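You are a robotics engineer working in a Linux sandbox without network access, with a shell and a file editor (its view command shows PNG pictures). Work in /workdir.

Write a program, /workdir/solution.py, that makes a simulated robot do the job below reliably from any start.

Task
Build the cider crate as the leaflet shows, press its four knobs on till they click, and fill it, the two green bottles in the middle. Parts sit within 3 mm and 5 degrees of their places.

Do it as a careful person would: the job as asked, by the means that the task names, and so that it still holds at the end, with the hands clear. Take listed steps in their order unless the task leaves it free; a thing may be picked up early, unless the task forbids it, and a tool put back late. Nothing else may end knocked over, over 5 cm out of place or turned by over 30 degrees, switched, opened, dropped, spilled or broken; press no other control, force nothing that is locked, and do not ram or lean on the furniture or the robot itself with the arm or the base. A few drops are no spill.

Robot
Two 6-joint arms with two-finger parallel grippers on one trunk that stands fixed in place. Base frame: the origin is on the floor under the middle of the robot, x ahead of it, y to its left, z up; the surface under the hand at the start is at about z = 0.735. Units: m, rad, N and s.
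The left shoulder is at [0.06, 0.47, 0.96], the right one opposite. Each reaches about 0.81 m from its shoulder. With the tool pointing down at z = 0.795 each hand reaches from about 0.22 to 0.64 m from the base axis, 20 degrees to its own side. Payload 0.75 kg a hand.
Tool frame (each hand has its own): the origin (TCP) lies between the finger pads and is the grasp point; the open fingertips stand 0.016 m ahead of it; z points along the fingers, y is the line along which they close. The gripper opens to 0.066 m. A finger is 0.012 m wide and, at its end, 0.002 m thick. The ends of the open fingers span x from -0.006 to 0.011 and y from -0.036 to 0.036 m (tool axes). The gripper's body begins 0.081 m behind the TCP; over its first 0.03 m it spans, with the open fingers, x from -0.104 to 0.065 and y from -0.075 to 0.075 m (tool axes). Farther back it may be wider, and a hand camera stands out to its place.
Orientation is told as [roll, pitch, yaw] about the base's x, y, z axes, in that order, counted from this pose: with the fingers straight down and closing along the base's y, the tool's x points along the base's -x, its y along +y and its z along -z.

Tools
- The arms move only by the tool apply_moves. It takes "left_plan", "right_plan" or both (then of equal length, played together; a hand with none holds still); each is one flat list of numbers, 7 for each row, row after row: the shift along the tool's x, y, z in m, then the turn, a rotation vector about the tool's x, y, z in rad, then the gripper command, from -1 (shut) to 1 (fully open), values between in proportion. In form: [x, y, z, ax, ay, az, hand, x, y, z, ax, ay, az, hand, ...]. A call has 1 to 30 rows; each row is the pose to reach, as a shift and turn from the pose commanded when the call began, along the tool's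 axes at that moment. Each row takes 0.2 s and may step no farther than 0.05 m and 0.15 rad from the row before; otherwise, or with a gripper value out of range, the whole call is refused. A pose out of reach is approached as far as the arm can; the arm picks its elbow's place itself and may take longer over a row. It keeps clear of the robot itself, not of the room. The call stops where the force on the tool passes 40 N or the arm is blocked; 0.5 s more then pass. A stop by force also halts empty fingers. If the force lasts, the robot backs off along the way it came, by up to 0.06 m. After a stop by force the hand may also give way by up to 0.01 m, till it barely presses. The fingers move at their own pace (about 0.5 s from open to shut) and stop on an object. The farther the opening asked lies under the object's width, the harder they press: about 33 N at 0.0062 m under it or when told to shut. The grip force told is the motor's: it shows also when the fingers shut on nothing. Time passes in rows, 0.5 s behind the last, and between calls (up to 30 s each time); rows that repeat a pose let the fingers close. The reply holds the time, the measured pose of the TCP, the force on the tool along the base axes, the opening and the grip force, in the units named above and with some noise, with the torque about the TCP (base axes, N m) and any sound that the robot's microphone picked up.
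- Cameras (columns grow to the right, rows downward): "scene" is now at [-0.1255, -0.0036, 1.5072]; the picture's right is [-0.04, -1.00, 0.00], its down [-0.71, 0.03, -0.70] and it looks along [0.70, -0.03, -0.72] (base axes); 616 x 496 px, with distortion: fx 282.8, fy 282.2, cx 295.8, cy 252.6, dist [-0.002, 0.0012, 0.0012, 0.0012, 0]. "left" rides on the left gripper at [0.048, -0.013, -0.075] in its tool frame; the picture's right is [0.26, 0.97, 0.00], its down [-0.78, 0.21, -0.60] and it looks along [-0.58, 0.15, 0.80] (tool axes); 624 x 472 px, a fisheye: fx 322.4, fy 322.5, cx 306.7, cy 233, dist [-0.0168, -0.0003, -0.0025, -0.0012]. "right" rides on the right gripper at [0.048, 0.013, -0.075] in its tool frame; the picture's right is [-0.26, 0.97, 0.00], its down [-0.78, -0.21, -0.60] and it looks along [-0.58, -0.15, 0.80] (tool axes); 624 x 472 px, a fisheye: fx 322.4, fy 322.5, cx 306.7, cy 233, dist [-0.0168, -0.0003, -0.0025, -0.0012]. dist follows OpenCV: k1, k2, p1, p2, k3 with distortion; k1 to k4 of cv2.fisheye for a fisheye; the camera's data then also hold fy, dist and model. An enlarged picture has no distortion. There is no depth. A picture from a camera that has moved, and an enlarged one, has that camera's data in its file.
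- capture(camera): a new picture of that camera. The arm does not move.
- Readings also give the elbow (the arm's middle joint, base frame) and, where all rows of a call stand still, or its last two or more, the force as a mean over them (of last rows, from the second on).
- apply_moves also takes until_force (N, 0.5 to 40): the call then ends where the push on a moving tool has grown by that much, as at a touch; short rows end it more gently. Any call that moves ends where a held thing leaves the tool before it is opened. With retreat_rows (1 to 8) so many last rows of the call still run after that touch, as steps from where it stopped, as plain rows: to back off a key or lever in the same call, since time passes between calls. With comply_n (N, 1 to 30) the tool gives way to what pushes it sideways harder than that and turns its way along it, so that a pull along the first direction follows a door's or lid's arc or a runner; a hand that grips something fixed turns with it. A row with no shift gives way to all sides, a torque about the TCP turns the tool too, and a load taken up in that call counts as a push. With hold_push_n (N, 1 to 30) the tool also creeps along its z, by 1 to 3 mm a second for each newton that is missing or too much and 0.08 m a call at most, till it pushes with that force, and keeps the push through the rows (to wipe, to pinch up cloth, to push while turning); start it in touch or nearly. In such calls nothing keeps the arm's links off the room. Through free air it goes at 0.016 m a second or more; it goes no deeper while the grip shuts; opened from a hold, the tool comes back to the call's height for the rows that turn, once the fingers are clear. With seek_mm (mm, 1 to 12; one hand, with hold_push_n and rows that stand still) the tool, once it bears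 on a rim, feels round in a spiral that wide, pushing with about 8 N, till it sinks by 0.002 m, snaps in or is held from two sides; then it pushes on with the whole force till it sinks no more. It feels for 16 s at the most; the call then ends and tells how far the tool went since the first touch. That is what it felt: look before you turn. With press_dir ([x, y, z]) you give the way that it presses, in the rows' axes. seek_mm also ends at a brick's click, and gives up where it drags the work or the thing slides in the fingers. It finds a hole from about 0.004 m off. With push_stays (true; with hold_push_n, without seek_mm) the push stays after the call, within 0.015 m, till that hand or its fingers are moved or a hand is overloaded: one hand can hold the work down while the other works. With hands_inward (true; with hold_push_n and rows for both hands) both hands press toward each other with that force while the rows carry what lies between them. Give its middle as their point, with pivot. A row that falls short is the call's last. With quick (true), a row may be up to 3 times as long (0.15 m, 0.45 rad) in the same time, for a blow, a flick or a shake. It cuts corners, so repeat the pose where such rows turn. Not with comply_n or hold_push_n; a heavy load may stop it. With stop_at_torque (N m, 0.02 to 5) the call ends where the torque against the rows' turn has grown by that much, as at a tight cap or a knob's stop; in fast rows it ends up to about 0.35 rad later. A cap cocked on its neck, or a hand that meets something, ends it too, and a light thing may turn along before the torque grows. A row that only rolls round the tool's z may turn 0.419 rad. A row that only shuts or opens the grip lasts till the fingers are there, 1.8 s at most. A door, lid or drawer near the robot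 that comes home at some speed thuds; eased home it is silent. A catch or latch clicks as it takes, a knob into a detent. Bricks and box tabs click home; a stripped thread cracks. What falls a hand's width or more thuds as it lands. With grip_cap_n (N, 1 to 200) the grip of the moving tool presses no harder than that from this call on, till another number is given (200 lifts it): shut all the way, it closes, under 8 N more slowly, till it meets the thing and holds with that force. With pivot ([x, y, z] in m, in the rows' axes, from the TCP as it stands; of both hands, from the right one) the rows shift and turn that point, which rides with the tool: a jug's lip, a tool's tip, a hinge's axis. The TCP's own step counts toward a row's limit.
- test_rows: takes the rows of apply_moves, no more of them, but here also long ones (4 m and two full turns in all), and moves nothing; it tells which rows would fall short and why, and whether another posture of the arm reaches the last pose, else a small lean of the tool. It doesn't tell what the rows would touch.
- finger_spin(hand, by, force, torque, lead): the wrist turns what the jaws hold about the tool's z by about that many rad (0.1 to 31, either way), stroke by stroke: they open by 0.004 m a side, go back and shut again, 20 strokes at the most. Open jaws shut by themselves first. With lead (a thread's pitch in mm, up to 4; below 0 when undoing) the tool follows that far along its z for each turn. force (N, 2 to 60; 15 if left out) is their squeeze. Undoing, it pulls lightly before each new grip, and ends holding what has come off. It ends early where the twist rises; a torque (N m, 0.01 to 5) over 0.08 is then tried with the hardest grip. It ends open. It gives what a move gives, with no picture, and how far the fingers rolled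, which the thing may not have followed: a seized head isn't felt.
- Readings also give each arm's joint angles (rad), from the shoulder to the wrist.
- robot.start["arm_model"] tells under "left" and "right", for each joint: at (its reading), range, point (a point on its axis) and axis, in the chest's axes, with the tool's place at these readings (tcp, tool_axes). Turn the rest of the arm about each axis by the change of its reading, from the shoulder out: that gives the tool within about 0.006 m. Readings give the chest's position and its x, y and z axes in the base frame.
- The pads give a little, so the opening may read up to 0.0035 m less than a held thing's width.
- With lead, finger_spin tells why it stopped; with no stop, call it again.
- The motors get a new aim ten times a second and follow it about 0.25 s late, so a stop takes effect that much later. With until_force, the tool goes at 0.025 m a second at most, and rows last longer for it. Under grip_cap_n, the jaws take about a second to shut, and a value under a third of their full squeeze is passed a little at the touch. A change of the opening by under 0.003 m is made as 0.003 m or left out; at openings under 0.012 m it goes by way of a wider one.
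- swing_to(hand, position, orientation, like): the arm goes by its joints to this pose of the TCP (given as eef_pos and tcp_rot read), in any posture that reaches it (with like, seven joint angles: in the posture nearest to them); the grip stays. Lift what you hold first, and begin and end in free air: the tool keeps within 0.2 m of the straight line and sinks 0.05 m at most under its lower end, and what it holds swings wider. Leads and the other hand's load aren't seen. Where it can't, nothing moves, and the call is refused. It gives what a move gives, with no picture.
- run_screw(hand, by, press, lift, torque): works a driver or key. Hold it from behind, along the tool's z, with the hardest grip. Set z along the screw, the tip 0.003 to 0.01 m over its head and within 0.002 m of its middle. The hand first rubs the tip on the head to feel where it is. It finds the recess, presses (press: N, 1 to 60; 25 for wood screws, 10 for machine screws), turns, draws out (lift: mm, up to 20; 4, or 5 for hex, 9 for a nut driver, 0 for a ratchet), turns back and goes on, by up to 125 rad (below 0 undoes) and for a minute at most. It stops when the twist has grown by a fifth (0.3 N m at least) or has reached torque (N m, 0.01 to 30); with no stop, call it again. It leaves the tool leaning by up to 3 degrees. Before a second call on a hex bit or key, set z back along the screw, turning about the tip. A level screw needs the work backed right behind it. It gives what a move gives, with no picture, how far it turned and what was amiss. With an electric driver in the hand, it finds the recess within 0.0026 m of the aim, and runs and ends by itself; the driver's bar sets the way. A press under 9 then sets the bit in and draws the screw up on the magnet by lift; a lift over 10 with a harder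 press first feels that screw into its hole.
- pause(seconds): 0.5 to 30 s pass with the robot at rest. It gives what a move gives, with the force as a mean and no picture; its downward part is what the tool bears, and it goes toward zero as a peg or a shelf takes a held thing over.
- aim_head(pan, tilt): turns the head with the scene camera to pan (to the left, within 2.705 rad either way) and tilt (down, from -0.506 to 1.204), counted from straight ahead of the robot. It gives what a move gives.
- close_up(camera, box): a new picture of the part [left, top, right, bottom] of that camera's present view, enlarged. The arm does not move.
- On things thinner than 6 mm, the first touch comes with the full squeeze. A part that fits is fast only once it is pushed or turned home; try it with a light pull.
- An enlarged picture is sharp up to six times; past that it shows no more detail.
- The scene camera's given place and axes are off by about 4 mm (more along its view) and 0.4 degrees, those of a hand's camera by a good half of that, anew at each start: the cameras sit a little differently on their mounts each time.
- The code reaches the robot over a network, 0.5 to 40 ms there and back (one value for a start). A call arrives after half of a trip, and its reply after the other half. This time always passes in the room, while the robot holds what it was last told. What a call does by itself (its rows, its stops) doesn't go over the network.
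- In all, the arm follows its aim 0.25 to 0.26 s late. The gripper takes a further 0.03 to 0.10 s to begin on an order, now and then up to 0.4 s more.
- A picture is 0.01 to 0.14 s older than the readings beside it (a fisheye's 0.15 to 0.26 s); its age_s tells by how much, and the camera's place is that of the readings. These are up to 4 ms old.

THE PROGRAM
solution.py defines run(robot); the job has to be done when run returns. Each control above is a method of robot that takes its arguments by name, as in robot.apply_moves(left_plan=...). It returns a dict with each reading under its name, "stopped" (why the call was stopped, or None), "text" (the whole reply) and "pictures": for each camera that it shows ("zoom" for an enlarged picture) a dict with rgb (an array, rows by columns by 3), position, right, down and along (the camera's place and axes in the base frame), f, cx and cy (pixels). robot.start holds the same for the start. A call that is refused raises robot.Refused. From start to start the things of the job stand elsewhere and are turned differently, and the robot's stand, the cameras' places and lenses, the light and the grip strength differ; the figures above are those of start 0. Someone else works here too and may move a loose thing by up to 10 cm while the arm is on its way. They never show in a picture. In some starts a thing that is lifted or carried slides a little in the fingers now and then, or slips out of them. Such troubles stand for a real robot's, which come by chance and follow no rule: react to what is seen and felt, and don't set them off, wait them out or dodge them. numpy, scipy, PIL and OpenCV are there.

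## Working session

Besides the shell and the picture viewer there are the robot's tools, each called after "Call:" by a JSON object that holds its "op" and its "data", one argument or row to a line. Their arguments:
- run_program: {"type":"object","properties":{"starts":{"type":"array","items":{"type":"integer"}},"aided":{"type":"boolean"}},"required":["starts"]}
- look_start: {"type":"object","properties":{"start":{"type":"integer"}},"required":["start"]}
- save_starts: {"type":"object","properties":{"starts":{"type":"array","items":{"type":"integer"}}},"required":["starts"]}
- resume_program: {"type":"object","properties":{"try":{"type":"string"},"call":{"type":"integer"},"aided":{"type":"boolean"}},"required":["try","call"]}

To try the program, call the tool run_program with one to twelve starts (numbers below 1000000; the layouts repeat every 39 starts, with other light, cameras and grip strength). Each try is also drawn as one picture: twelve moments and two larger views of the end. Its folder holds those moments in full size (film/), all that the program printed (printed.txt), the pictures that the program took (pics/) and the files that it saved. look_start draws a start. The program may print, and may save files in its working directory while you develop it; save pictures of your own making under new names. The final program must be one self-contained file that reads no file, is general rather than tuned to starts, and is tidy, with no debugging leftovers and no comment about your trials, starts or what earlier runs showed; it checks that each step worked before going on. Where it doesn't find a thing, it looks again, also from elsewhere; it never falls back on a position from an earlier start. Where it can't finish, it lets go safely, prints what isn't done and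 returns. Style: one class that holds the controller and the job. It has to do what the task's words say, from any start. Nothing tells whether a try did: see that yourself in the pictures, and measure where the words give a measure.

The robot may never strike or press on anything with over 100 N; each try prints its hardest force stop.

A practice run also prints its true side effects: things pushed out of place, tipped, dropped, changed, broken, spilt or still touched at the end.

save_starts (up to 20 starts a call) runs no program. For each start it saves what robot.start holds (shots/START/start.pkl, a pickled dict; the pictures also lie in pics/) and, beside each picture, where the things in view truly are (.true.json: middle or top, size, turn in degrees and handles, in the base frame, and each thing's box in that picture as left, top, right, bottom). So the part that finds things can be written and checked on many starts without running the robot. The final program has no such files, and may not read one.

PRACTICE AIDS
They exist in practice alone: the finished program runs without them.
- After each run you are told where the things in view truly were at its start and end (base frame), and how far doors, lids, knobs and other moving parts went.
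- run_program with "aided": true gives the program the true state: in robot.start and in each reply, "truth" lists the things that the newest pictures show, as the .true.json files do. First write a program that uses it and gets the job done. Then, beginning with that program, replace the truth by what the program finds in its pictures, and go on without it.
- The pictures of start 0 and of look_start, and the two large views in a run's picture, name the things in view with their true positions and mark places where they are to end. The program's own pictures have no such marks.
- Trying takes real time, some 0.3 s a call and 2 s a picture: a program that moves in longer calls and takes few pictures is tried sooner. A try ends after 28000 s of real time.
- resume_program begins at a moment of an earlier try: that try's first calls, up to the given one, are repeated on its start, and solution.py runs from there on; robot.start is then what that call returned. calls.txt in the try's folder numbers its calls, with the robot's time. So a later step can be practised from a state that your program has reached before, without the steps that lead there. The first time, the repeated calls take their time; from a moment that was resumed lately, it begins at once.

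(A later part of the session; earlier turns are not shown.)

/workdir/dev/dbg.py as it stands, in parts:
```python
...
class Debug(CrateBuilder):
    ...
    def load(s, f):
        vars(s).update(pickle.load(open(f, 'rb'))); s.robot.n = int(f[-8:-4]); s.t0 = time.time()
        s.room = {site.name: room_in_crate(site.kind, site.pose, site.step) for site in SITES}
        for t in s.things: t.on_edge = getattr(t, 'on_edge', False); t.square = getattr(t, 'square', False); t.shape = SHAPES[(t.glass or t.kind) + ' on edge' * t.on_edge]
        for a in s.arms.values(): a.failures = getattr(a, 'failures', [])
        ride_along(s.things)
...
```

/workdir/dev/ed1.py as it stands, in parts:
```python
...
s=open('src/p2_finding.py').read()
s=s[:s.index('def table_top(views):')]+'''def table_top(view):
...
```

```bash
cd /workdir && grep -E "INSPECT|STRAIGHTEN|SIGHT|WAY|TROUBLE" runs/043_start216/log.txt | sed -n '/^\[6[0-9][0-9] /,$p' | cut -c1-110; dev/lg 043_start216 930 945 '' 150
```

```text
[651 968s] INSPECT bottle 0.43 [0.7 1.  0.3] [ 0.  0. -0.]
[651 968s] WAY right bottle (6, 0.068, -0.034)  cost 0.4 lean 30 (0.4836 -0.1670 0.7350 yaw -0.0 tilt 0.0) (0.
[684 1008s] INSPECT bottle 0.61 [ 1.6 -0.6  0.5] [ 0.1 -0.  -0. ]
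[684 1008s] WAY right bottle (6, -0.068, 0.034)  cost 0.4 lean 30 (0.4351 -0.3487 0.7350 yaw -0.0 tilt 0.0) (0
[719 1053s] INSPECT bottle 1.42 [ 4.2 -0.6  0.5] [0.  0.1 0. ]
[719 1053s] STRAIGHTEN 
[735 1070s] INSPECT bottle 0.48 [1.1 0.9 0.3] [ 0.  0. -0.]
[735 1070s] WAY right bottle (6, 0, -0.034)  cost 0.2 lean 20 (0.4430 -0.2439 0.7350 yaw 0.0 tilt 0.0) (0.3693
[843 1197s] TROUBLE RuntimeError('a bottle does not go down') 
[852 1210s] WAY right bottle (6, 0, -0.034)  cost 0.0 lean 21 (0.2023 -0.5490 0.8953 yaw -0.1 tilt 20.9) (0.36
[881 1245s] INSPECT bottle 0.82 [ 1.8 -1.6  0.1] [ 0.  0. -0.]
[881 1245s] STRAIGHTEN 
[893 1258s] INSPECT bottle 0.38 [-0.3 -1.   0.3] [ 0. -0.  0.]
[893 1258s] WAY right bottle (6, -0.068, -0.034)  cost 0.7 lean 38 (0.5680 -0.1578 0.7350 yaw -0.0 tilt 0.0) (
[931 1307s] INSPECT bottle 0.30 [0.7 0.2 0.5] [-0.1 -0.   0. ]
[937 1321s] SIGHT (0, -0.034, 0) -2.5
[941 1331s] SIGHT (0, 0.034, 0) 3.0
[931 1307s] look r hand [0.1 -0.3 0.3] [2. -2. 0.4] 30/40 0.66 all 2043/2452
[931 1307s] crate [0.3 0. 0.] [0. -0. -0.9] sd [0.1 0.1 0.] 1021/1236 0.80
[931 1307s] bottle [0.9 0.3 0.5] [-1. -0.2 -0.9] sd [0.7 0.4 0.5] 51/63 0.74
[931 1307s] INSPECT bottle 0.30 [0.7 0.2 0.5] [-0.1 -0. 0.]
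[931 1307s] PLACED bottle True
[933 1315s] r 28 rows z 307.0 miss [0.2 0.6 2.1] [3.8 1.2 1.5] F [-4.9 3.1 -4.5] open 41.9
[935 1321s] l 27 rows z 246.0 miss [0.3 2.3 -0.8] [3.3 -2.1 2.7] F [-5.6 12.6 -3.3] open 65.6
[937 1321s] look l hand [-0.9 -0.4 -0.2] [-0.8 -6.4 -1.] 25/44 0.48 all 2229/2579
[937 1321s] crate [-0.1 -0.4 0.] [0. -0. -2.] sd [0.1 0.1 0.] 1132/1319 0.82
[937 1321s] bottle [-0.6 -0.1 -0.1] [-0.5 -0.3 -1.9] sd [0.5 0.7 0.5] 59/68 0.85
[937 1321s] bottle [0.1 -0.2 -0.2] [0.6 0.5 -1.5] sd [0.5 0.4 0.3] 87/104 0.81
[937 1321s] bottle [-0.4 0.6 0.1] [-0.2 0.1 -1.9] sd [0.5 0.6 0.5] 31/37 0.77
[937 1321s] bottle [0.3 -0. -0.7] [-0. 0.3 -1.4] sd [0.5 0.4 0.3] 86/105 0.76
[937 1321s] bottle [-0.6 -0.3 0.4] [1.5 -0.4 -2.1] sd [0.6 0.4 0.4] 78/93 0.80
[937 1321s] bottle [-0.8 -0.9 0.] [-0.2 -0.3 -1.9] sd [0.7 0.5 0.6] 47/50 0.90
[937 1321s] SIGHT (0, -0.034, 0) -2.5
[939 1331s] l 36 rows z 247.6 miss [2.2 -2.8 1.1] [-8.2 -0.9 -2.9] F [-10.2 10.5 -2.4] open 65.6
[941 1331s] look l hand [-1.9 -0.9 0.5] [5.6 -5.5 1.3] 39/53 0.67 all 2962/3468
[941 1331s] crate [0. 0.3 0.] [0. -0. 1.5] sd [0.1 0.1 0.] 1504/1774 0.84
[941 1331s] bottle [0.7 0. 0.] [0.2 -0.4 0.8] sd [0.5 0.5 0.4] 112/133 0.80
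[941 1331s] bottle [0.3 0.1 -0.5] [1. 0.1 1.1] sd [0.5 0.4 0.3] 92/108 0.84
[941 1331s] bottle [0.5 -0.1 -0.3] [0.8 0.1 1.5] sd [0.4 0.5 0.3] 84/107 0.68
[941 1331s] bottle [0.1 -0.2 -0.2] [-0.1 -0.1 2.1] sd [0.5 0.4 0.3] 95/111 0.81
[941 1331s] bottle [0.6 0.1 -0.5] [1.1 0.2 0.6] sd [0.5 0.4 0.3] 79/101 0.71
[941 1331s] bottle [0.7 0.7 0.] [1.2 -0.4 1.6] sd [0.5 0.4 0.5] 83/104 0.73
[941 1331s] SIGHT (0, 0.034, 0) 3.0
[943 1339s] l 26 rows z 305.7 miss [0.5 0.6 0.8] [5.8 -4.1 1.5] F [6.2 1.4 4.2] open 65.6
```

```bash
cd /workdir && cat > dev/t26.py <<'EOF'
"time series of the truth of each bottle in the crate frame, averaging the rounding over many samples"
import sys,pickle,glob,numpy as np
d=sys.argv[1]; last={}
for f in sorted(glob.glob(d+'/truth_*.pkl')):
    T=pickle.load(open(f,'rb')); n=int(f[-8:-4]); c=[t for t in T if t['name']=='crate floor']
    if not c: continue
    c=c[0]; a=np.radians(c['yaw']); R=np.array([[np.cos(a),-np.sin(a)],[np.sin(a),np.cos(a)]]); row={}
    for t in T:
        p=1e3*np.subtract(t['centre'],c['centre']); x,y=p[:2]@R
        if 'bottle' in t['name'] and abs(x)<90 and abs(y)<50 and p[2]<55:
            k=(round(x/68),int(np.sign(y))); row[k]='%s(%.1f %.1f)'%(k,x-68*k[0],y-34*k[1])
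    if row and row!=last: print(n,c['centre'],c['yaw'],' '.join(row[k] for k in sorted(row))); last=row
EOF
python dev/t26.py runs/043_start216; python dev/st.py 043_start216 941 2>&1 | tail -25; ls runs/043_start216/state_09*; dev/lg 043_start216 735 845 'look|crate|   bottle' 150 | head -70
```

```text
651 [0.371, 0.025, 0.785] 179.0 (0, -1)(-1.4 -1.0)
684 [0.371, 0.025, 0.785] 179.0 (-1, 1)(-3.6 -0.2) (0, -1)(-1.4 -0.0)
719 [0.371, 0.025, 0.785] 179.0 (-1, 1)(-3.6 -0.2) (0, -1)(-1.4 -1.0) (1, -1)(-4.4 1.1)
735 [0.371, 0.025, 0.785] 179.0 (-1, 1)(-3.6 -0.2) (0, -1)(-1.4 -1.0) (1, -1)(-1.4 0.2)
790 [0.371, 0.025, 0.785] 179.0 (-1, 1)(-3.6 -0.2) (0, -1)(-1.4 -0.0) (1, -1)(-1.4 0.2)
856 [0.371, 0.024, 0.785] 179.0 (-1, 1)(-3.6 -1.2) (0, -1)(-1.4 -1.0) (1, -1)(-1.4 -0.8)
881 [0.371, 0.025, 0.785] 179.0 (-1, 1)(-3.6 -0.2) (0, -1)(-1.4 -0.0) (0, 1)(-2.6 -1.0) (1, -1)(-1.4 0.2)
893 [0.371, 0.025, 0.785] 179.0 (-1, 1)(-3.6 -0.2) (0, -1)(-1.4 -0.0) (0, 1)(-1.6 1.0) (1, -1)(-1.4 0.2)
931 [0.371, 0.025, 0.785] 179.0 (-1, 1)(-3.6 -0.2) (0, -1)(-1.4 -0.0) (0, 1)(-1.6 1.0) (1, -1)(-1.4 0.2) (1, 1)(-1.6 0.2)
Traceback (most recent call last):
  File "/workdir/dev/st.py", line 13, in <module>
    b=state(run,int(n)); sites=b.next_sites(); print(run,n,'crate',w(b.crate.pose),'station',w(b.station),[s.name for s in sites],[(a.name,a.errors[:6]) for a in b.arms.values()])
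  File "/workdir/dev/st.py", line 6, in state
    b=Kin(int(run.split('start')[1])%39); vars(b).update({k:v for k,v in pickle.load(open(f'/workdir/runs/{run}/state_{n:04d}.pkl','rb')).items() if k not in('room','table')})
                                                                                     ~~~~^^^^^^^^^^^^^^^^^^^^^^^^^^^^^^^^^^^^^^^^^^^^^^^
FileNotFoundError: [Errno 2] No such file or directory: '/workdir/runs/043_start216/state_0941.pkl'
runs/043_start216/state_0931.pkl
runs/043_start216/state_0937.pkl
runs/043_start216/state_0943.pkl
[735 1070s] bottle [1.1 0.8 0.3] [0.4 0.5 0.3] sd [0.5 0.4 0.4] 75/94 0.74
[735 1070s] INSPECT bottle 0.48 [1.1 0.9 0.3] [0. 0. -0.]
[735 1070s] PLACED bottle True
[735 1070s] WAY right bottle (6, 0, -0.034) cost 0.2 lean 20 (0.4430 -0.2439 0.0) (0.3693 -0.0118 0.7493 29.2)
[736 1075s] r 17 rows z 216.3 miss [-3.1 -0.8 -0.7] [0.5 7.9 0.3] F [1.2 0.6 4.9] open 56.3
[737 1075s] bottle [-2.8 -2. 0.] [-0. -0. -0.] sd [0.7 0.6 0.1] 61/64 0.93
[738 1076s] r 1 rows z 194.3 miss [0.2 -1. -0.6] [2.2 0.7 -1.5] F [2.2 2. 6.5] open 42.4
[739 1078s] r 1 rows z 169.0 miss [0.7 0.2 -0.9] [-1. 0.6 3.9] F [2.1 1.3 5.3] open 42.4
[740 1079s] r 1 rows z 164.1 miss [1.2 0.7 1.2] [-0.9 0.7 6.2] F [0.9 0.9 5.6] open 42.4
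[740 1079s] lower 3 calls, ends [1.2 0.7 1.2] [-0.9 0.7 6.2]
[742 1081s] r 4 rows z 188.1 miss [-0.5 1. -0.7] [1.6 3.4 0.9] F [3.1 1. -13.7] open 26.1
[743 1086s] r 17 rows z 264.6 miss [-1.1 1.5 -1.6] [1.3 -4. -3.4] F [-8.4 -15.3 -9.2] open 26.1
[745 1086s] bottle [-0.7 -0.5 -0.2] [-5.9 0.2 -1.4] sd [0.5 0.5 0.4] 61/122 0.41
[746 1088s] r 1 rows z 255.5 miss [0. 2.6 2.4] [-2. -3.8 7.1] F [0.6 3. 1.] open 26.1
[747 1089s] r 1 rows z 249.9 miss [-0.4 0.6 -3.1] [7.5 0.9 -9.4] F [0.4 1.7 -1.5] open 26.1
[748 1090s] r 1 rows z 252.0 miss [-0.4 -0.2 -1.] [-2.1 3.1 0.1] F [-7.6 -12.8 -9.7] open 26.1
[749 1091s] r 1 rows z 253.0 miss [0.2 -0.7 3.7] [2.3 0.1 -3.3] F [-9. -15.7 -8.1] open 26.1
[750 1092s] r 1 rows z 248.2 miss [0.8 -0.3 1.8] [4.1 -3.9 -0.9] F [-7.2 -12.1 -5.5] open 26.1
[751 1093s] r 1 rows z 242.1 miss [1.6 -0. -1.4] [-1. -3. -1.8] F [-9.4 -16.7 -9.4] open 26.1
[752 1094s] r 1 rows z 240.8 miss [-0.1 0.1 0.2] [-1.7 1.2 -0.9] F [-5.3 -7.6 -5.4] open 26.1
[753 1096s] r 1 rows z 231.2 miss [-0.4 0.1 1.4] [-2.3 1.5 -0.2] F [1.8 1.9 1.] open 26.1
[754 1097s] r 1 rows z 218.8 miss [-0.1 0.2 -1.1] [-0.7 -2.3 -1.8] F [2. 3.1 0.7] open 26.1
[755 1098s] r 1 rows z 209.2 miss [-0.8 0.1 -0.7] [-3.7 -1.7 3.1] F [-0.7 0.5 -0.8] open 26.1
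[756 1099s] r 1 rows z 200.5 miss [0.3 0.6 0.5] [-0.6 -0.6 5.9] F [1. 2.9 0.] open 26.1
[757 1100s] r 1 rows z 190.0 miss [0.8 -1.2 -0.1] [-3. 3.5 -2.9] F [1.5 3.1 0.5] open 26.1
[758 1101s] r 1 rows z 184.6 miss [0.2 -0.9 0.5] [1.6 -2.1 -2.5] F [0.7 1.4 0.6] open 26.1
[759 1102s] r 1 rows z 180.5 miss [0. -0.2 1.4] [6.3 -3.3 -2.6] F [0.5 1.8 1.2] open 26.1
[760 1103s] r 1 rows z 178.6 miss [0.4 0.7 2.5] [5.5 -7.1 5.6] F [-1.7 -2.6 2.5] open 26.1
[761 1104s] r 1 rows z 178.4 miss [1.7 0.9 2.4] [4.5 -2. 5.6] F [-7.2 -11.3 1.9] open 26.1
[762 1106s] r 1 rows z 178.4 miss [1.6 0.7 2.3] [6.1 -3. 6.4] F [4.2 6.2 8.4] open 26.1
[763 1107s] r 1 rows z 178.5 miss [1.6 0.4 2.4] [7.2 -5.2 -7.5] F [1.1 0.4 6.] open 26.1
[764 1108s] r 1 rows z 178.5 miss [1.2 0.6 2.4] [5.4 -5.8 -0.2] F [0.3 -0.8 6.8] open 26.1
[764 1108s] lower 19 calls, ends [2.1 1.5 5.3] [5.4 -5.8 -0.2]
[765 1110s] r 7 ROWS z 255.2 miss [-4.8 -1.2 -6.] [-13. 8.5 2.5] F [2.1 3.8 -10.3] open 26.1
[767 1110s] bottle [-0.6 -0.2 -0.] [-1.3 0.9 -0.6] sd [0.5 0.4 0.5] 70/124 0.47
[768 1112s] r 1 rows z 249.7 miss [-3.8 -1.3 -3.2] [-13.2 8.5 3.3] F [7.3 12.2 -3.2] open 26.1
[769 1113s] r 1 rows z 248.9 miss [-0. -0.9 -3.9] [-2.6 1.8 3.] F [12.6 20.3 -2.1] open 26.1
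[770 1114s] r 1 rows z 249.3 miss [0.4 -1. 0.2] [-0.6 2.6 -13.7] F [9.5 14. -4.5] open 26.1
[771 1115s] r 1 rows z 249.8 miss [-0. 0.1 0.8] [2.4 1. 0.4] F [10.4 19.3 -1.3] open 26.1
[772 1116s] r 1 rows z 246.3 miss [-0.1 0.1 0.3] [1. 1.9 4.] F [11. 18.7 -1.6] open 26.1
[773 1118s] r 1 rows z 246.4 miss [0.7 -0.2 3.4] [-0.1 0.2 -3.9] F [7.6 10.4 -4.2] open 26.1
[774 1119s] r 1 rows z 243.7 miss [0.4 -0.6 3.7] [-1. 0.7 -6.1] F [9.4 15.5 -1.5] open 26.1
[775 1120s] r 1 rows z 225.0 miss [-0.3 0.3 -5.] [-10.5 1.3 -2.7] F [0.1 1.3 0.2] open 26.1
[776 1121s] r 1 rows z 217.9 miss [-1.5 0.8 -2.] [-1.7 7. 2.5] F [-0.2 2.1 0.8] open 26.1
[777 1122s] r 1 rows z 207.7 miss [-0.3 0.1 -2.2] [-5.6 7.7 3.4] F [-0.7 2.2 0.5] open 26.1
[778 1123s] r 1 rows z 196.3 miss [1. -0.7 -3.7] [-7.4 -0.4 -4.7] F [-0.1 -0.3 0.5] open 26.1
[779 1124s] r 1 rows z 186.2 miss [0.4 -0.2 -3.8] [-6.1 1.6 1.7] F [-0.7 -0.2 0.2] open 26.1
[780 1126s] r 1 rows z 179.4 miss [-0.6 -0.8 -4.6] [-7.6 6.6 0.4] F [-2.6 -5.1 -1.8] open 26.1
[781 1127s] r 1 rows z 178.5 miss [-0.5 -0.9 -0.4] [-8. 5.2 3.5] F [-4.9 -6.1 3.2] open 26.1
[782 1128s] r 1 rows z 178.4 miss [0.2 -0.2 -0.6] [-1.4 2. -1.3] F [-5.4 -7.5 2.9] open 26.1
[783 1129s] r 1 rows z 178.3 miss [2. 2. 2.4] [9.9 -9.1 3.3] F [2.4 4.1 8.3] open 25.9
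[784 1130s] r 1 rows z 178.2 miss [1.6 2. 2.3] [9.4 -9. -4.] F [2.9 4.1 4.6] open 25.9
[785 1131s] r 1 rows z 177.9 miss [0.5 1.3 2.] [6.7 -5.6 -4.6] F [3.6 5.7 5.8] open 25.9
[786 1132s] r 1 rows z 178.0 miss [0.1 1.1 2.] [5.6 -2.7 -2.8] F [8.5 14.2 9.1] open 25.9
[787 1133s] r 1 rows z 178.2 miss [0.3 1. 2.2] [5. -2.3 -1.2] F [2.1 3.8 5.9] open 25.9
[787 1133s] lower 20 calls, ends [0.6 1.8 5.2] [5. -2.3 -1.2]
[788 1136s] r 7 ROWS z 255.4 miss [-4.9 -4. -5.5] [-19.2 17.5 11.4] F [0.2 1.9 -12.4] open 25.9
[790 1136s] bottle [1.5 0.8 -0.2] [0.6 -4.6 0.] sd [0.5 0.4 0.5] 76/133 0.45
[791 1138s] r 1 rows z 247.8 miss [-3.3 -2.4 -5.5] [-12.8 13.3 6.2] F [11.7 21. -2.1] open 25.9
[792 1139s] r 1 rows z 250.9 miss [0.3 -1.3 -2.1] [-8.3 0.7 -1.9] F [8.3 12.7 -4.9] open 25.9
[793 1140s] r 1 rows z 252.4 miss [-0.3 0.2 -0.6] [-1.3 0.1 4.4] F [10.9 17.8 -4.1] open 25.9
[794 1141s] r 1 rows z 251.9 miss [-0.2 1.2 2.5] [8.3 4.5 1.3] F [9.6 16.5 -3.1] open 25.9
[795 1142s] r 1 rows z 249.5 miss [-0.5 -0.5 0.2] [1. 4. -1.4] F [11.2 17.9 -1.9] open 25.9
[796 1143s] r 1 rows z 248.6 miss [-1.9 0.6 -1.1] [-4.3 -3. 11.3] F [3.3 4.6 -8.7] open 25.9
[797 1144s] r 1 rows z 249.0 miss [1.1 0.1 0.3] [4.8 -1.8 -7.6] F [6.2 11.2 -5.8] open 25.9
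[798 1146s] r 1 rows z 248.6 miss [-0.2 -1.5 -0.1] [-6.7 3.2 -2.2] F [8.6 13.8 -4.9] open 25.9
[799 1147s] r 1 rows z 247.9 miss [0.1 -0.1 1.6] [-1.4 -1.9 3.6] F [11.3 18.4 -2.2] open 25.9
[800 1148s] r 1 rows z 243.3 miss [0.3 -0.5 -0.1] [0.2 -1. -6.6] F [10.2 18.1 -3.] open 25.9
[801 1149s] r 1 rows z 241.1 miss [0.5 0.4 0.7] [3.7 -2.3 -2.6] F [11.4 17.9 -2.7] open 25.9
[802 1150s] r 1 rows z 224.7 miss [0.2 -0.1 -5.4] [-5.7 2.4 6.6] F [0.4 0.8 1.3] open 25.9
```

```bash
cd /workdir && dev/lg 043_start219 17 45 '' 170 | head -30; echo; dev/lg 042_start203 30 80 '' 170 | head -70
```

```text
[17 66s] r 34 rows z 122.5 miss [3.5 -0.4 1.4] [-0.1 -2.4 -13.8] F [1.6 0.3 3.8] open 34.0
[18 66s] look r hand [7.2 -6.1 5.6] [65.3 -16. -31.3] 24/38 0.61 all 893/979
[18 66s] crate [1.1 -0.1 -0.] [0. 0. 1.2] sd [0.5 0.5 0.1] 211/231 0.87
[19 67s] r 1 rows z 97.6 miss [-2.2 0.2 -1.3] [0.6 3.9 9.7] F [-1.3 -2.2 2.4] open 20.0
[20 68s] r 1 rows z 63.9 miss [-0.7 -0.5 -4.6] [-8.9 12. -0.7] F [-7.6 -5.1 3.8] open 20.0
[21 69s] r 1 rows z 64.5 miss [-3.1 2. -2.] [1.3 1.5 5.6] F [4. 3.6 -0.1] open 20.0
[22 70s] r 1 rows z 68.8 miss [-0.6 0.6 -0.2] [-2.3 -3.9 5.3] F [-9.3 -7.2 0.4] open 20.0
[23 72s] r 1 rows z 69.8 miss [3. 1.3 8.2] [13.8 -17.6 -0.7] F [-6.6 -5. 3.4] open 20.0
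[23 72s] lower 5 calls, ends [3. 1.2 8.3] [16.8 -22.5 -19.8]
[23 72s] TROUBLE RuntimeError('the fingers did not get down round a crate') 
[28 76s] r 5 rows z 122.2 miss [0.3 1.3 2.2] [7.5 -6.1 0.9] F [4.2 3.9 -4.6] open 34.0
[30 85s] r 34 rows z 305.6 miss [-2.6 -4.2 0.5] [-6.2 3.5 1.9] F [-4.5 0.7 -4.5] open 34.0
[33 85s] SURVEY head [0.3 -3.2 -1. -0.8 0.9 -0.3] new [] gone [] moved [] missing []
[33 85s] STATION (0.3300 0.0200 90.0) 64.1 4 64 564 264 665
[33 85s] WAY left long - RELAY cost 3.4 lean 0 (0.2993 0.0339 -97.7) (0.3650 0.5250 -0.0)
[35 116s] l 34 rows z 64.3 miss [-1.6 -0. 0.3] [2.8 -0.5 -6.4] F [-5.5 9.9 2.5] open 50.0
[36 116s] look l hand [-6.7 -3.8 -2.] [10.3 -10.8 -1.9] 32/35 0.85 all 370/437 REFUTED ['long 87/109 0.18']
[36 116s] long [-11.4 1.5 0.] [0. -0. -22.1] sd [3. 0.3 0.1] 87/109 0.18
[36 116s] TROUBLE RuntimeError('a long is not where it was') 
[39 120s] l 5 rows z 110.1 miss [0.2 -1. -2.2] [4.9 1.4 -3.7] F [2. -2.8 -6.3] open 64.0
[43 129s] l 32 rows z 304.4 miss [-1.6 -1.2 -0.7] [-1.8 4.5 -0.4] F [-4.8 -2.5 -3.7] open 64.0

[30 67s] l 1 rows z 26.4 miss [-0.4 -0.2 -0.6] [-0. 0.6 -1.6] F [2.6 -0.2 3.9] open 20.9
[31 68s] l 1 rows z 21.1 miss [-1.5 -0.9 -2.] [-2.1 8.3 -2.3] F [-3.1 -0.8 3.9] open 20.9
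[32 70s] l 1 rows z 20.4 miss [0.2 -0.5 -0.7] [2.5 -2.9 -0.9] F [0.9 1.3 2.5] open 20.9
[33 71s] l 1 rows z 19.6 miss [1. -0.3 2.5] [1.9 -5.1 -1.8] F [-1.2 -1.1 6.6] open 20.9
[33 71s] lower 5 calls, ends [1.1 -0.3 0.6] [3.1 -8.9 -1.8]
[34 72s] l 1 ROWS z 19.5 miss [0.1 0.1 -0.1] [-1.6 -2.5 1.] F [5.9 0.9 6.2] open 20.9
[36 74s] l 4 rows z 62.3 miss [-0.2 -1. -1.2] [-4.2 -2.8 -4.5] F [0.4 0.2 -6.1] open 35.9
[38 74s] look l hand [0.7 1. -0.2] [-4.6 -2.9 2.3] 34/66 0.46 all 565/663
[38 74s] long [1.8 0.4 -0.] [0. -0. 0.7] sd [0.2 0.1 0.1] 248/252 0.98
[38 74s] INSPECT long 0.62 [1.2 -1.4 -0.] [-0. -0. 0.]
[38 74s] WAY right long - RELAY cost 5.2 lean 0 (0.2486 0.0730 -87.0) (0.4650 -0.4500 -30.0)
[40 81s] l 22 rows z 309.0 miss [2. 1.1 4.2] [3.5 -12.6 -1.3] F [5.8 0.7 2.3] open 35.9
[42 90s] r 37 rows z 60.7 miss [3.3 -2.4 -3.3] [-3. 3.8 -1.2] F [-5.9 -16.5 1.8] open 50.0
[43 90s] look r hand [6.1 -2.6 -2.] [18. 67.4 -5.4] 32/34 0.91 all 321/351
[43 90s] long [0.3 -0.1 -0.] [0. 0. -2.] sd [0.6 0.3 0.1] 102/110 0.91
[44 91s] r 1 rows z 44.6 miss [-1.4 2.4 2.6] [9.8 -6. 1.8] F [-2.3 -5.1 3.8] open 36.0
[45 92s] r 1 rows z 28.9 miss [1.7 0.8 1.9] [4.4 -2.4 0.2] F [0.1 0.3 3.5] open 36.0
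[46 93s] r 1 rows z 28.7 miss [1.7 0.6 8.7] [5.7 -2.9 0.2] F [-0.2 -0.5 3.8] open 36.0
[46 93s] lower 3 calls, ends [1.8 0.8 8.7] [-3.3 0.4 -0.1]
[46 93s] TROUBLE RuntimeError('the fingers did not get down round a long') 
[51 99s] r 5 rows z 78.4 miss [-0.6 0.2 0.2] [1.6 0.7 -0.1] F [1.8 3.7 -5.9] open 50.0
[53 107s] r 36 rows z 305.7 miss [-0.3 -0.3 0.9] [1.5 0.7 0.6] F [-6.2 3.5 -3.9] open 50.0
[56 107s] SURVEY head [-0.9 -3.1 -0.1 -0.9 1.4 -0.6] new [] gone [] moved [] missing []
[56 107s] STATION (0.3660 0.0740 0.0) 37.7 4 38 339 2000 439
[56 107s] WAY left long - RELAY cost 7.8 lean 20 (0.2486 0.0730 -86.9) (0.3150 0.6750 -90.0)
[58 133s] l 35 rows z 64.7 miss [0. -1. -1.3] [5.3 3.8 1.2] F [-6.1 16.7 3.] open 50.0
[59 133s] look l hand [1.2 1.8 -0.] [17.6 7.4 1.3] 31/35 0.87 all 270/283
[59 133s] long [-0.1 -0.4 0.] [-0. 0. 0.4] sd [0.6 0.5 0.1] 143/144 0.98
[60 134s] l 1 rows z 47.2 miss [1.7 -1.8 3.3] [-4.1 -1.3 -2.3] F [0.6 -2.3 3.2] open 35.9
[61 135s] l 1 rows z 29.1 miss [-0.1 1. 0.2] [-1.7 -2. -0.2] F [0.9 -1.8 3.3] open 35.9
[62 136s] l 1 rows z 27.4 miss [-0.4 1.4 5.5] [6.8 2.2 3.6] F [-1.1 2.1 3.5] open 35.9
[62 136s] lower 3 calls, ends [-0.5 1.6 5.5] [0.4 -0.2 0.6]
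[62 136s] TROUBLE RuntimeError('the fingers did not get down round a long') 
[65 139s] l 5 rows z 75.6 miss [0.1 1.8 -1.5] [2.6 -2.4 -0.5] F [1.6 -1.9 -5.8] open 50.0
[69 149s] l 34 rows z 309.2 miss [0.8 -0. 4.4] [-2.2 -5.7 -0.7] F [-4.1 -1.7 -3.7] open 50.0
[72 149s] SURVEY head [-0.9 -3.1 -0.1 -0.9 1.4 -0.6] new [] gone [] moved [] missing []
[74 159s] r 35 rows z 55.6 miss [-0.1 -0. -0.4] [-1.5 3.4 0.] F [0.8 2.2 4.5] open 36.0
[76 159s] look r hand [-0. 0.6 0.3] [2.6 2.4 1.8] 26/36 0.73 all 644/714
[76 159s] long [-0.5 -0.2 -0.] [0. -0. 0.8] sd [0.1 0.1 0.] 287/289 0.99
[77 160s] r 1 rows z 51.3 miss [-0.4 -0.3 0.3] [-1.7 1.7 -1.9] F [1.1 2.3 4.7] open 0.0
[78 161s] r 1 rows z 44.4 miss [0.3 -0.1 -0.6] [-2. -1.8 0.1] F [1. 1.8 4.5] open 0.0
[79 162s] r 1 rows z 38.5 miss [-1.3 -0.5 -1.5] [0.9 0.4 -0.9] F [1.6 4.5 3.3] open 0.0
[80 164s] r 1 rows z 35.5 miss [-0.7 0.4 1.5] [5.5 -1.7 -2.9] F [0.9 2.6 3.9] open 0.0
[80 164s] lower 4 calls, ends [-0.7 0.5 1.4] [9.2 -3.3 -7.5]
[80 164s] DRAG long False (0.2481 0.0728 -86.9) [18.6 -16.7 0.]
```

```bash
cd /workdir && dev/lg 043_start223 174 200 '' 170 | head -30; echo; dev/lg 042_start201 625 670 '' 150 | head -60
```

```text
[174 292s] l 1 ROWS z 35.1 miss [0. 0. 0.] [0. 0. 0.] F [4. -5. 6.1] open 20.7
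[176 295s] l 4 rows z 80.6 miss [0.3 -0.7 2.2] [-2.1 -5.1 -1.1] F [0.6 -1.3 -6.8] open 35.8
[178 295s] look l hand [0.2 0.5 -0.6] [-1.6 -1.6 -2.7] 24/36 0.62 all 1039/1199
[178 295s] crate [-1. -0.5 0.] [0. 0. -2.9] sd [0.1 0.1 0.] 469/541 0.74
[178 295s] short [-1.9 0.1 0.3] [0.5 -0.3 -0.5] sd [0.2 0.2 0.3] 167/179 0.90
[178 295s] INSPECT short 0.34 [0.3 0.9 0.3] [-0. -0. 0.1]
[178 295s] PLACED short True
[178 295s] WAY left short (1, -0.11, 0) cost 5.3 lean 0 (0.5297 0.3958 179.1) (0.4781 0.0216 0.7490 -91.0)
[180 303s] l 28 rows z 61.3 miss [0. 0.9 -2.7] [-0.7 3.9 -5.] F [-3.9 -0.3 2.4] open 49.8
[181 303s] look l hand [1.2 0.4 2.6] [0.7 2.1 0.2] 24/34 0.63 all 191/201
[181 303s] short [-0.2 0.3 0.] [0. -0. -1.7] sd [0.7 0.5 0.1] 74/74 1.00
[182 304s] l 1 rows z 43.9 miss [0.8 1.2 1.9] [-0.8 -1.1 3.2] F [1.5 0.4 2.1] open 35.8
[183 305s] l 1 rows z 27.4 miss [0.1 1. 0.3] [0.2 -1.1 3.5] F [2.2 0. 4.] open 35.8
[184 306s] l 1 rows z 20.1 miss [-1.3 -0.2 0.] [-0.1 0.3 0.7] F [2.8 -0.7 4.3] open 35.8
[184 306s] lower 3 calls, ends [-1.3 -0.2 0.] [-0.3 -1.1 0.7]
[186 309s] l 4 rows z 46.4 miss [0.1 -2. 1.7] [0.9 -7.3 -2.] F [6.9 -0.4 -7.7] open 20.7
[186 309s] TROUBLE RuntimeError('the left arm has no way to [0.5 0.1 0.9]') 
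[188 312s] l 4 rows z 69.4 miss [-1.2 -0.2 -2.3] [-0.5 5.8 2.6] F [1.1 0.1 -6.7] open 20.7
[192 320s] l 27 rows z 307.3 miss [-0.7 -0.1 2.1] [3.2 -9.7 -2.2] F [6.8 1.7 1.8] open 20.7
[195 320s] SURVEY head [-0.5 -3.7 -2.3 -4.1 3.4 -2.2] new [] gone [] moved [] missing []
[195 320s] STATION (0.3682 0.0237 179.0) 30.6 4 31 1716 1716 234
[195 320s] WAY left short - RELAY cost 6.8 lean 0 (0.2153 0.5500 1.0223 179.9 tilt 0.5) (0.3400 0.6250 -90.0)
[197 340s] l 27 rows z 43.5 miss [-4. -1.7 -1.2] [-2. 7.6 -2.9] F [1.8 2.3 4.8] open 20.7
[199 340s] look l hand [0.2 -0.5 -2.1] [2.5 -0.5 1.6] 191/211 0.84 all 369/399
[199 340s] short [-0.1 -0.2 -0.8] [3.4 -1.2 -0.2] sd [1. 0.8 1.2] 169/177 0.89
[200 341s] l 1 rows z 26.0 miss [-1.1 -1. -0.6] [-3.3 3.9 1.6] F [1.7 1.8 4.4] open 20.7

[625 1000s] r 1 rows z 124.6 miss [0.3 -0. 0.7] [-0.5 -1.3 4.4] F [-4.4 1.1 2.6] open 19.6
[626 1002s] r 1 rows z 121.3 miss [-0.4 -0.3 0.3] [-1.8 2.1 -0.6] F [-5.1 2.4 2.9] open 19.6
[627 1003s] r 1 rows z 121.0 miss [4. -0.9 3.3] [-2.4 -9.6 -0.5] F [0.5 -1.2 4.4] open 19.6
[628 1004s] r 1 rows z 116.9 miss [3.3 -1.2 2.2] [-1.4 -11.2 -0.1] F [0.5 0.5 4.6] open 19.6
[629 1005s] r 1 rows z 109.9 miss [2.3 -2.5 5.1] [-8.3 -9.6 0.7] F [-2.1 1.5 10.9] open 19.6
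[629 1005s] lower 6 calls, ends [2.5 -2.7 4.1] [-8.3 -9.6 0.7]
[630 1006s] r 1 ROWS z 110.0 miss [0.3 -0.2 0.1] [-1.4 0.3 -0.2] F [-8. 4.2 2.8] open 19.6
[632 1009s] r 5 rows z 160.0 miss [0.4 -0.1 1.] [3.1 4.9 -2.9] F [2.4 -2.4 -5.7] open 35.6
[632 1009s] PLACED knob True
[632 1009s] PRESS (5, -0.11, -0.076)
[633 1011s] r 4 rows z 147.4 miss [1.7 1.4 -0.7] [-1.2 -0.7 9.5] F [-5.9 3.7 1.5] open 35.6
[635 1011s] look r hand [-0.1 0.2 -0.5] [-0.6 -0.7 0.8] 31/46 0.64 all 2688/3071 REFUTED ['knob 24/72 0.28']
[635 1011s] crate [0.9 -0.6 0.] [-0. 0. 10.3] sd [0.1 0.1 0.] 1400/1619 0.82
[636 1013s] r 1 rows z 144.5 miss [1.5 -0.9 1.5] [-1.1 -11. -5.2] F [-0.9 1.2 3.1] open 0.0
[637 1014s] r 1 rows z 138.0 miss [-0. -0.9 0.8] [-1.8 -1.4 1.9] F [-1.8 1.4 2.3] open 0.0
[638 1015s] r 1 rows z 133.9 miss [0.4 -1.2 1.7] [-1.9 -1.4 1.8] F [0.4 -0.8 3.7] open 0.0
[639 1016s] r 1 rows z 130.8 miss [1.4 -1.9 4.6] [-7.4 -9.5 0.7] F [-2.1 1.1 8.6] open 0.0
[639 1016s] lower 4 calls, ends [1.5 -2. 4.5] [-7.4 -9.5 0.7]
[640 1017s] r 1 ROWS z 126.2 miss [-2.2 1.3 -4.5] [7.2 9.3 -1.] F [-0.1 -0.5 11.2] open 0.0 push 8
[641 1018s] r 1 ROWS z 125.9 miss [-1.9 1.2 -4.8] [6.3 8.7 -1.] F [3. -2.4 16.1] open 0.0 push 13
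[642 1020s] r 1 ROWS z 125.9 miss [-2.2 1.4 -4.8] [7.2 9.2 -5.] F [2.5 -2.4 18.7] open 0.0 push 18
[643 1021s] r 1 ROWS z 125.8 miss [-2.2 1.4 -4.9] [7.2 9.2 -6.] F [-0.5 -1.3 21.1] open 0.0 push 22
[644 1022s] r 1 ROWS z 125.7 miss [-2.3 1.4 -5.] [6.2 10.9 -10.] F [-1.8 0.2 24.6] open 0.0 push 26
[645 1023s] r 3 rows z 154.1 miss [-1.2 0.7 -1.7] [-0. 2.1 -3.7] F [1.6 -1.2 -6.6] open 0.0
[645 1023s] PRESSED False
[645 1023s] TROUBLE RuntimeError('a knob does not click') 
[650 1029s] r 5 rows z 205.1 miss [-0.4 1. 0.1] [4.7 0.2 -1.2] F [2.7 -1.7 -6.9] open 14.0
[651 1033s] r 16 rows z 304.4 miss [-2.3 -2.7 -0.5] [-6.1 -8.9 -6.7] F [5.9 -2.5 2.] open 14.0
[654 1033s] SURVEY head [-0.1 -3.6 -3.5 -4.1 1.5 -1.5] new [] gone [] moved [('bottle', [3.6, -0.2])] missing []
[654 1033s] PRESS (5, -0.11, -0.076)
[655 1038s] r 18 rows z 144.2 miss [1.7 0.5 -4.] [1.8 5.3 -1.2] F [-6.6 4.2 0.] open 36.1
[657 1038s] look r hand [1.2 -1.2 0.8] [1.1 -4.4 3.5] 25/44 0.58 all 2923/3257
[657 1038s] crate [-0.5 -0. -0.] [0. 0. -0.] sd [0.1 0.1 0.] 1538/1744 0.85
[658 1040s] r 1 rows z 142.9 miss [1.8 0.1 0.4] [-2.4 -5.7 3.2] F [2.3 -2.1 3.6] open 0.0
[659 1041s] r 1 rows z 138.4 miss [1.1 0.4 1.3] [0.9 0.9 -3.8] F [1. -0.2 3.9] open 0.0
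[660 1042s] r 1 rows z 134.3 miss [-0.6 0.6 2.1] [0.8 0.9 -4.8] F [1.4 0.4 3.2] open 0.0
[661 1043s] r 1 rows z 127.3 miss [-0.2 0.4 1.1] [-2.2 -1.1 2.1] F [1. -0.8 5.3] open 0.0
[661 1043s] lower 4 calls, ends [-0.2 0.3 1.1] [-2.2 -1.1 2.1]
[662 1044s] r 1 ROWS z 126.9 miss [0.1 -0. -0.4] [0. -3. -0.] F [7.1 -3.6 14.2] open 0.0 push 8
[663 1045s] r 1 ROWS z 126.9 miss [0.1 -0. -0.4] [0. -1. -0.] F [-2. -0.2 15.9] open 0.0 push 13
[664 1046s] r 1 ROWS z 126.4 miss [0.2 0.3 -0.9] [0.1 -3. -1.] F [0.1 0.6 20.6] open 0.0 push 18
 ~~ call 665 heard: snap ['stopped', 'text', 'time', 'chest position', 'chest axes', 'head pan, tilt', 'heard', 'truth', 'pictures']
[665 1048s] r 1 ROWS z 125.6 miss [0.3 0.1 -1.7] [0. -3. -1.] F [5.8 -4.1 25.2] open 0.0 push 22
[666 1049s] r 3 rows z 147.7 miss [-1.7 0.7 -4.6] [4.9 11. 0.3] F [2.6 -1.5 -7.] open 0.0
[666 1049s] PRESSED True
[666 1049s] STATION (0.4952 -0.5953 0.7351 14.5) 7.2 4 7 731 731 731
[666 1049s] WAY right knob (5, -0.11, 0.076) cost 0.5 lean 0 (0.3032 -0.3576 0.0) (0.3697 -0.5493 0.8212 14.5)
[667 1059s] r 20 rows z 70.9 miss [-4.5 0.3 0.9] [-0.8 -0.5 13.4] F [-0.8 -1.6 3.4] open 49.8
[668 1059s] look r hand [-1.1 0.8 -0.1] [-2.3 5.7 -2.4] 28/34 0.78 all 382/431
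[668 1059s] knob [-1.4 -0.1 0.] [0. 0. -0.] sd [0.5 0.6 0.1] 33/33 0.99
[669 1061s] r 1 rows z 47.4 miss [-0.2 -0.6 -0.6] [2.7 2.2 -5.3] F [0.7 0.1 5.1] open 35.8
[670 1062s] r 1 rows z 28.1 miss [-1.2 1. 0.1] [-1.7 2.9 1.5] F [2. -0.1 5.4] open 35.8
```

```bash
cd /workdir && grep -n "^def " src/p1_geometry.py src/p2_finding.py src/p3_arms.py src/p4_kit.py | cut -c1-110; sed -n '/^def agreement/,$p' src/p1_geometry.py
```

```text
src/p1_geometry.py:42:def turn(vector):
src/p1_geometry.py:46:def turn_of(matrix):
src/p1_geometry.py:50:def about(axis, angles):
src/p1_geometry.py:61:def pose(place=(0, 0, 0), axes=np.eye(3)):
src/p1_geometry.py:68:def upright(x, y, z, yaw=0.0):
src/p1_geometry.py:72:def inverse(a):
src/p1_geometry.py:76:def carry(a, points):
src/p1_geometry.py:82:def shifted(a, by):
src/p1_geometry.py:86:def raised(a, by):
src/p1_geometry.py:90:def twist(a):
src/p1_geometry.py:94:def untwist(six):
src/p1_geometry.py:98:def yaw_of(a):
src/p1_geometry.py:103:def tilt_of(a):
src/p1_geometry.py:107:def wrap(angle, period=2 * np.pi):
src/p1_geometry.py:111:def length(vectors):
src/p1_geometry.py:115:def unit(vectors):
src/p1_geometry.py:126:def block(low, high, colour):
src/p1_geometry.py:131:def wedge(first, second, colour):
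src/p1_geometry.py:137:def lathe(profile, colour, x=0.0, y=0.0):
src/p1_geometry.py:143:def shape(blocks=(), cones=()):
src/p1_geometry.py:175:def slat_shape(kind, colour):
src/p1_geometry.py:183:def slat_on_edge(kind, colour):
src/p1_geometry.py:188:def crate_shape():
src/p1_geometry.py:199:def bottle_shape(colour):
src/p1_geometry.py:227:def hand_shape(opening_mm):
src/p1_geometry.py:244:def link_shape(span, half_width):
src/p1_geometry.py:248:def body_of(form, where, kind=None):
src/p1_geometry.py:254:def ride_along(bodies):
src/p1_geometry.py:260:def hit_shape(form, origin, rays):
src/p1_geometry.py:296:def cast(bodies, origin, rays, rims=None):
src/p1_geometry.py:322:def outline(form, eye):
src/p1_geometry.py:341:def camera_pose(picture):
src/p1_geometry.py:346:def project(picture, points):
src/p1_geometry.py:367:def in_picture(picture, points, pixels, border=4):
src/p1_geometry.py:374:def sample(image, pixels):
src/p1_geometry.py:380:def hue(colours):
src/p1_geometry.py:386:def expected_edges(view, targets, reach):
src/p1_geometry.py:436:def edge_offsets(edges, targets, slots):
src/p1_geometry.py:457:def belief(body, spread, base=None, expected=None):
src/p1_geometry.py:468:def belief_terms(beliefs, slots):
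src/p1_geometry.py:487:def edge_peaks(edges, reach):
src/p1_geometry.py:496:def search_step(views, targets, slots, beliefs, reach):
src/p1_geometry.py:523:def fit_poses(views, targets, beliefs, reaches=(16,)):
src/p1_geometry.py:565:def refit(fit, group, starts, beliefs):
src/p1_geometry.py:584:def agreement(fit, body):
src/p1_geometry.py:590:def confirmed(fit, body):
src/p1_geometry.py:595:def refuted(fit, body):
src/p2_finding.py:22:def colour_masks(image):
src/p2_finding.py:39:def colour_map(views, colour, height):
src/p2_finding.py:56:def sightings(views, kind, table, count):
src/p2_finding.py:82:def glass_colour(views, bottle):
src/p2_finding.py:99:def turn_in_slot(view, place, others):
src/p2_finding.py:117:def table_top(view):
src/p2_finding.py:129:def best_stretch(shares):
src/p3_arms.py:25:def link_poses(arm, joints):
src/p3_arms.py:36:def wrist_of(arm, tools):
src/p3_arms.py:40:def joints_of(arm, tools):
src/p3_arms.py:54:def true_tool(arm, joints, errors):
src/p3_arms.py:59:def joints_for(arm, tools):
src/p3_arms.py:66:def error_slopes(arm):
src/p3_arms.py:73:def joint_lag(arm, joints, headings, load):
src/p3_arms.py:88:def gentle_joints(arm, frame, goal, span):
src/p3_arms.py:109:def burden(arm, tools, load):
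src/p3_arms.py:119:def stretch(arm, tools, load):
src/p3_arms.py:126:def strain(arm, tools, load):
src/p3_arms.py:138:def tool_at(place, yaw, lean=0.0):
src/p3_arms.py:143:def sweep(arm, start, end, step):
src/p3_arms.py:156:def within_reach(arm, tools, reach):
src/p3_arms.py:164:def within_strength(arm, tools, load):
src/p3_arms.py:173:def slowed(arm, joints):
src/p3_arms.py:190:def solids(form):
src/p3_arms.py:208:def height_maps(bodies):
src/p3_arms.py:224:def read_map(maps, points):
src/p3_arms.py:229:def crowding(maps, points):
src/p3_arms.py:234:def skin(form, spacing=0.012):
src/p3_arms.py:247:def hand_skin(opening_mm):
src/p3_arms.py:253:def arm_points(arm, tools, opening):
src/p4_kit.py:5:def part(count, width=0.0, weight=0.0, top=0.0, grip=0.0, offsets=(0,), leans=(0,), room=(0, 0
src/p4_kit.py:59:def grips_for(kind):
src/p4_kit.py:69:def turns_of(kind):
src/p4_kit.py:75:def all_grips(kind):
src/p4_kit.py:81:def room_in_crate(kind, where, step):
src/p4_kit.py:90:def rough_effort(arm, kind, places, room, rise, tops=None):
src/p4_kit.py:106:def alike(a, b, distance):
src/p4_kit.py:111:def footprint(form, frames, half=None):
src/p4_kit.py:117:def overlap(many, one):
src/p4_kit.py:124:def in_the_way(thing, frames, other):
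src/p4_kit.py:131:def spots_on(table, form, spacing, headings):
def agreement(fit, body):
    """The share of a body's edges that were found, in the direction in which it is least."""
    found, expected = (counts[id(body)] + 3 * np.eye(3) for counts in (fit.found, fit.expected))
    return np.linalg.eigvals(np.linalg.solve(expected, found)).real.min()


def confirmed(fit, body):
    found, expected = np.trace(fit.found[id(body)]), np.trace(fit.expected[id(body)])
    return found > max(6, 0.5 * expected) and agreement(fit, body) > 0.42


def refuted(fit, body):
    return agreement(fit, body) < 0.33
```

```bash
cd /workdir && sed -n 520,584p src/p1_geometry.py; cat src/p4_kit.py | sed -n 1,80p
```

```text
    return tries[0]


def fit_poses(views, targets, beliefs, reaches=(16,)):
    """Fit the bodies that have beliefs, so that the targets' edges match the views.

    Returns the covariance of each free body and, for each target, how many edge samples were
    expected and how many of them were found, with those of its riders. The counts are matrices,
    by the direction in which the samples hold the target; faint samples count for less.
    """
    free = list({id(body): body for prior in beliefs for body in (prior.base, prior.body) if body}.values())
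    slots = {id(body): slice(6 * k, 6 * k + 6) for k, body in enumerate(free)}

    def take(step):
        for body in free:
            body.pose = body.pose @ untwist(step[slots[id(body)]])
        ride_along(body for body in targets if id(body) not in slots)

    for reach in reaches:
        take(search_step(views, targets, slots, beliefs, reach))
    for reach, gates in ((8, (5, 4, 3, 2.5)), (4, (2.5, 2, 1.6, 1.6))):
        sets = [e for e in (expected_edges(view, targets, reach) for view in views) if e]
        peaks = [edge_peaks(edges, reach) for edges in sets]
        for gate in gates:
            information, gradient = belief_terms(beliefs, slots)
            expected, found = np.zeros((2, len(targets), 3, 3))
            for edges, (places, strengths) in zip(sets, peaks):
                moved, jacobian = edge_offsets(edges, targets, slots)
                misses = moved[:, None] - places
                weights = strengths * np.maximum(1 - (misses / gate) ** 2, 0) ** 2
                chosen = np.arange(len(moved)), weights.argmax(1)
                weighted = jacobian.T * weights[chosen] * edges.worth / EDGE_NOISE ** 2
                information += weighted @ jacobian
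                gradient += weighted @ misses[chosen]
                holds = np.einsum("n,ni,nj->nij", edges.worth, edges.across, edges.across)
                np.add.at(expected, edges.owner, holds)
                np.add.at(found, edges.owner, holds * (weights[chosen] > 0.1)[:, None, None])
            take(-np.linalg.solve(information, gradient))
    scatter = np.linalg.inv(information)
    groups = {id(body): [other is body or other.carrier is body for other in targets] for body in targets}
    return Record(expected={key: expected[group].sum(0) for key, group in groups.items()},
                  found={key: found[group].sum(0) for key, group in groups.items()},
                  scatter={key: scatter[slot, slot] for key, slot in slots.items()})


def refit(fit, group, starts, beliefs):
    """Fit the first body of a group anew from each start, and keep a pose that shows clearly better.

    beliefs is called at each start for the priors. Returns the fit that goes with the pose kept.
    """
    def support(result):
        return np.trace(result.found[id(body)] - 0.4 * result.expected[id(body)])

    body, views = group[0], fit.views
    best, place = support(fit) + 0.12 * np.trace(fit.expected[id(body)]) + 3, body.pose
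    for body.pose in starts if agreement(fit, body) < 0.75 else ():
        ride_along(group[1:])
        other = fit_poses(views, group, beliefs(), (30, 12))
        if support(other) > best:
            fit, best, place = other, support(other), body.pose
    body.pose = place
    return fit


def agreement(fit, body):


# ---------------------------------------------------------------- the kit and its leaflet

def part(count, width=0.0, weight=0.0, top=0.0, grip=0.0, offsets=(0,), leans=(0,), room=(0, 0)):
    """How many there are, and how to handle one.

    width: where it is gripped; weight: in N; top: its height; grip: the height that the
    fingertips reach down to; offsets along it and leans (degrees): the grips to choose from;
    room: half length and width of the patch that the hand needs round it.
    """
    return Record(**locals())


SLAT_LEANS = (0, 10, 20, 30, 40)
KIT = {
    "leaflet": part(1),
    "rack": part(1),
    "crate": part(1, 0.006, 2.8, BOARD_TOP, 0.044, (0, -0.018, -0.03), (0, 12, 24, 35, 42, 48, 54)),
    "divider": part(2, 0.006, 0.2, DIVIDER_HEIGHT, 0.036, (-0.022, 0.022, -0.036, 0.036),
                    (0, 12, 24, 36), (0.07, 0.05)),
    "short": part(4, SLAT_WIDTH, 0.2, SLAT_HEIGHT, 0.004, (0, -0.03, 0.03, -0.042, 0.042),
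                  SLAT_LEANS, (0.03, 0.06)),
    "long": part(4, SLAT_WIDTH, 0.3, SLAT_HEIGHT, 0.004, (0, -0.03, 0.03, -0.064, 0.064),
                 SLAT_LEANS, (0.03, 0.06)),
    "knob": part(4, 2 * KNOB_RADIUS, 0.1, KNOB_HEIGHT, 0.005, (0,), (0, 12, 24, 34, 42), (0.04, 0.04)),
    "bottle": part(6, 0.028, 3.9, BOTTLE_HEIGHT, 0.145, (0,), (0, 10, 20, 30, 38, 45, 52), (0.04, 0.04)),
}
FINGER_ROOM = 0.014                     # how much wider than a thing the fingers open round it
ELBOW_ROOM = 0.16                       # a bottle that is nearer to a thing may be in the hand's way
HOVER = 0.016                           # how high a thing waits above where it will first touch
WALL_TOP = FLOOR_TOP + 4 * SLAT_HEIGHT

# The leaflet's steps: kind, the height it rests at, the heights at which it meets its guides,
# and its places (x, y, yaw) in the crate.
SHORT_SIDES = [(x, 0, np.pi / 2) for x in (-POST_X, POST_X)]
LONG_SIDES = [(0, y, 0) for y in (-POST_Y, POST_Y)]
STEPS = [
    ("divider", FLOOR_TOP, (BOARD_TOP, BOARD_TOP - 0.03), [(x, 0, np.pi / 2) for x in (-SLOT_X, SLOT_X)]),
    ("short", FLOOR_TOP, (POST_TOP,), SHORT_SIDES),
    ("long", FLOOR_TOP + SLAT_HEIGHT, (POST_TOP,), LONG_SIDES),
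    ("short", FLOOR_TOP + 2 * SLAT_HEIGHT, (POST_TOP,), SHORT_SIDES),
    ("long", FLOOR_TOP + 3 * SLAT_HEIGHT, (POST_TOP,), LONG_SIDES),
    ("knob", WALL_TOP, (POST_TOP,), list(product((-POST_X, POST_X), (-POST_Y, POST_Y), (0,)))),
    ("bottle", FLOOR_TOP, (WALL_TOP,), list(product((-CELL_X, 0, CELL_X), (-CELL_Y, CELL_Y), (0,)))),
]
SITES = [Record(step=step, kind=kind, pose=upright(x, y, level, yaw), name=(step, x, y),
                entries=[rim - level for rim in rims],
                glass=("brown" if x else "green") if kind == "bottle" else None)
         for step, (kind, level, rims, places) in enumerate(STEPS) for x, y, yaw in places]
SITE_NAMED = {site.name: site for site in SITES}

# What it costs, in the units of strain, to handle a thing once more.
HANDLING = {"crate": 4.0, "short": 2.0, "long": 2.0, "knob": 2.0, "bottle": 3.0}
HOPELESS = 100.0
HEAVY = 2.0                             # N


def grips_for(kind):
    """The tool poses, in a thing's own frame, at which it may be held, and what each costs."""
    spec = KIT[kind]
    offset, lean = (grid.ravel() for grid in np.meshgrid(spec.offsets, np.radians(spec.leans)))
    tips = np.column_stack([offset, 0 * offset, spec.grip + 0.005 * np.sin(lean)])
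    tools = tool_at(tips, 0.0, lean) @ pose((-0.0035, 0, -0.016))
    tools[:, 0, 3] += 0.011 * np.sin(lean)
    return tools, (10 + 15 * spec.weight) * np.abs(offset) + 1.5 * lean ** 2


def turns_of(kind):
    """The turns about its upright axis that leave a thing looking the same."""
    count = 24 if kind in ROUND else 2
    return upright(0, 0, 0, np.linspace(0, 2 * np.pi, count, endpoint=False))


def all_grips(kind):
    """The tool poses for every turn (rows) and grip (columns) of a thing, and the grips' costs."""
    grips, costs = grips_for(kind)
    return turns_of(kind)[:, None] @ grips, costs
```

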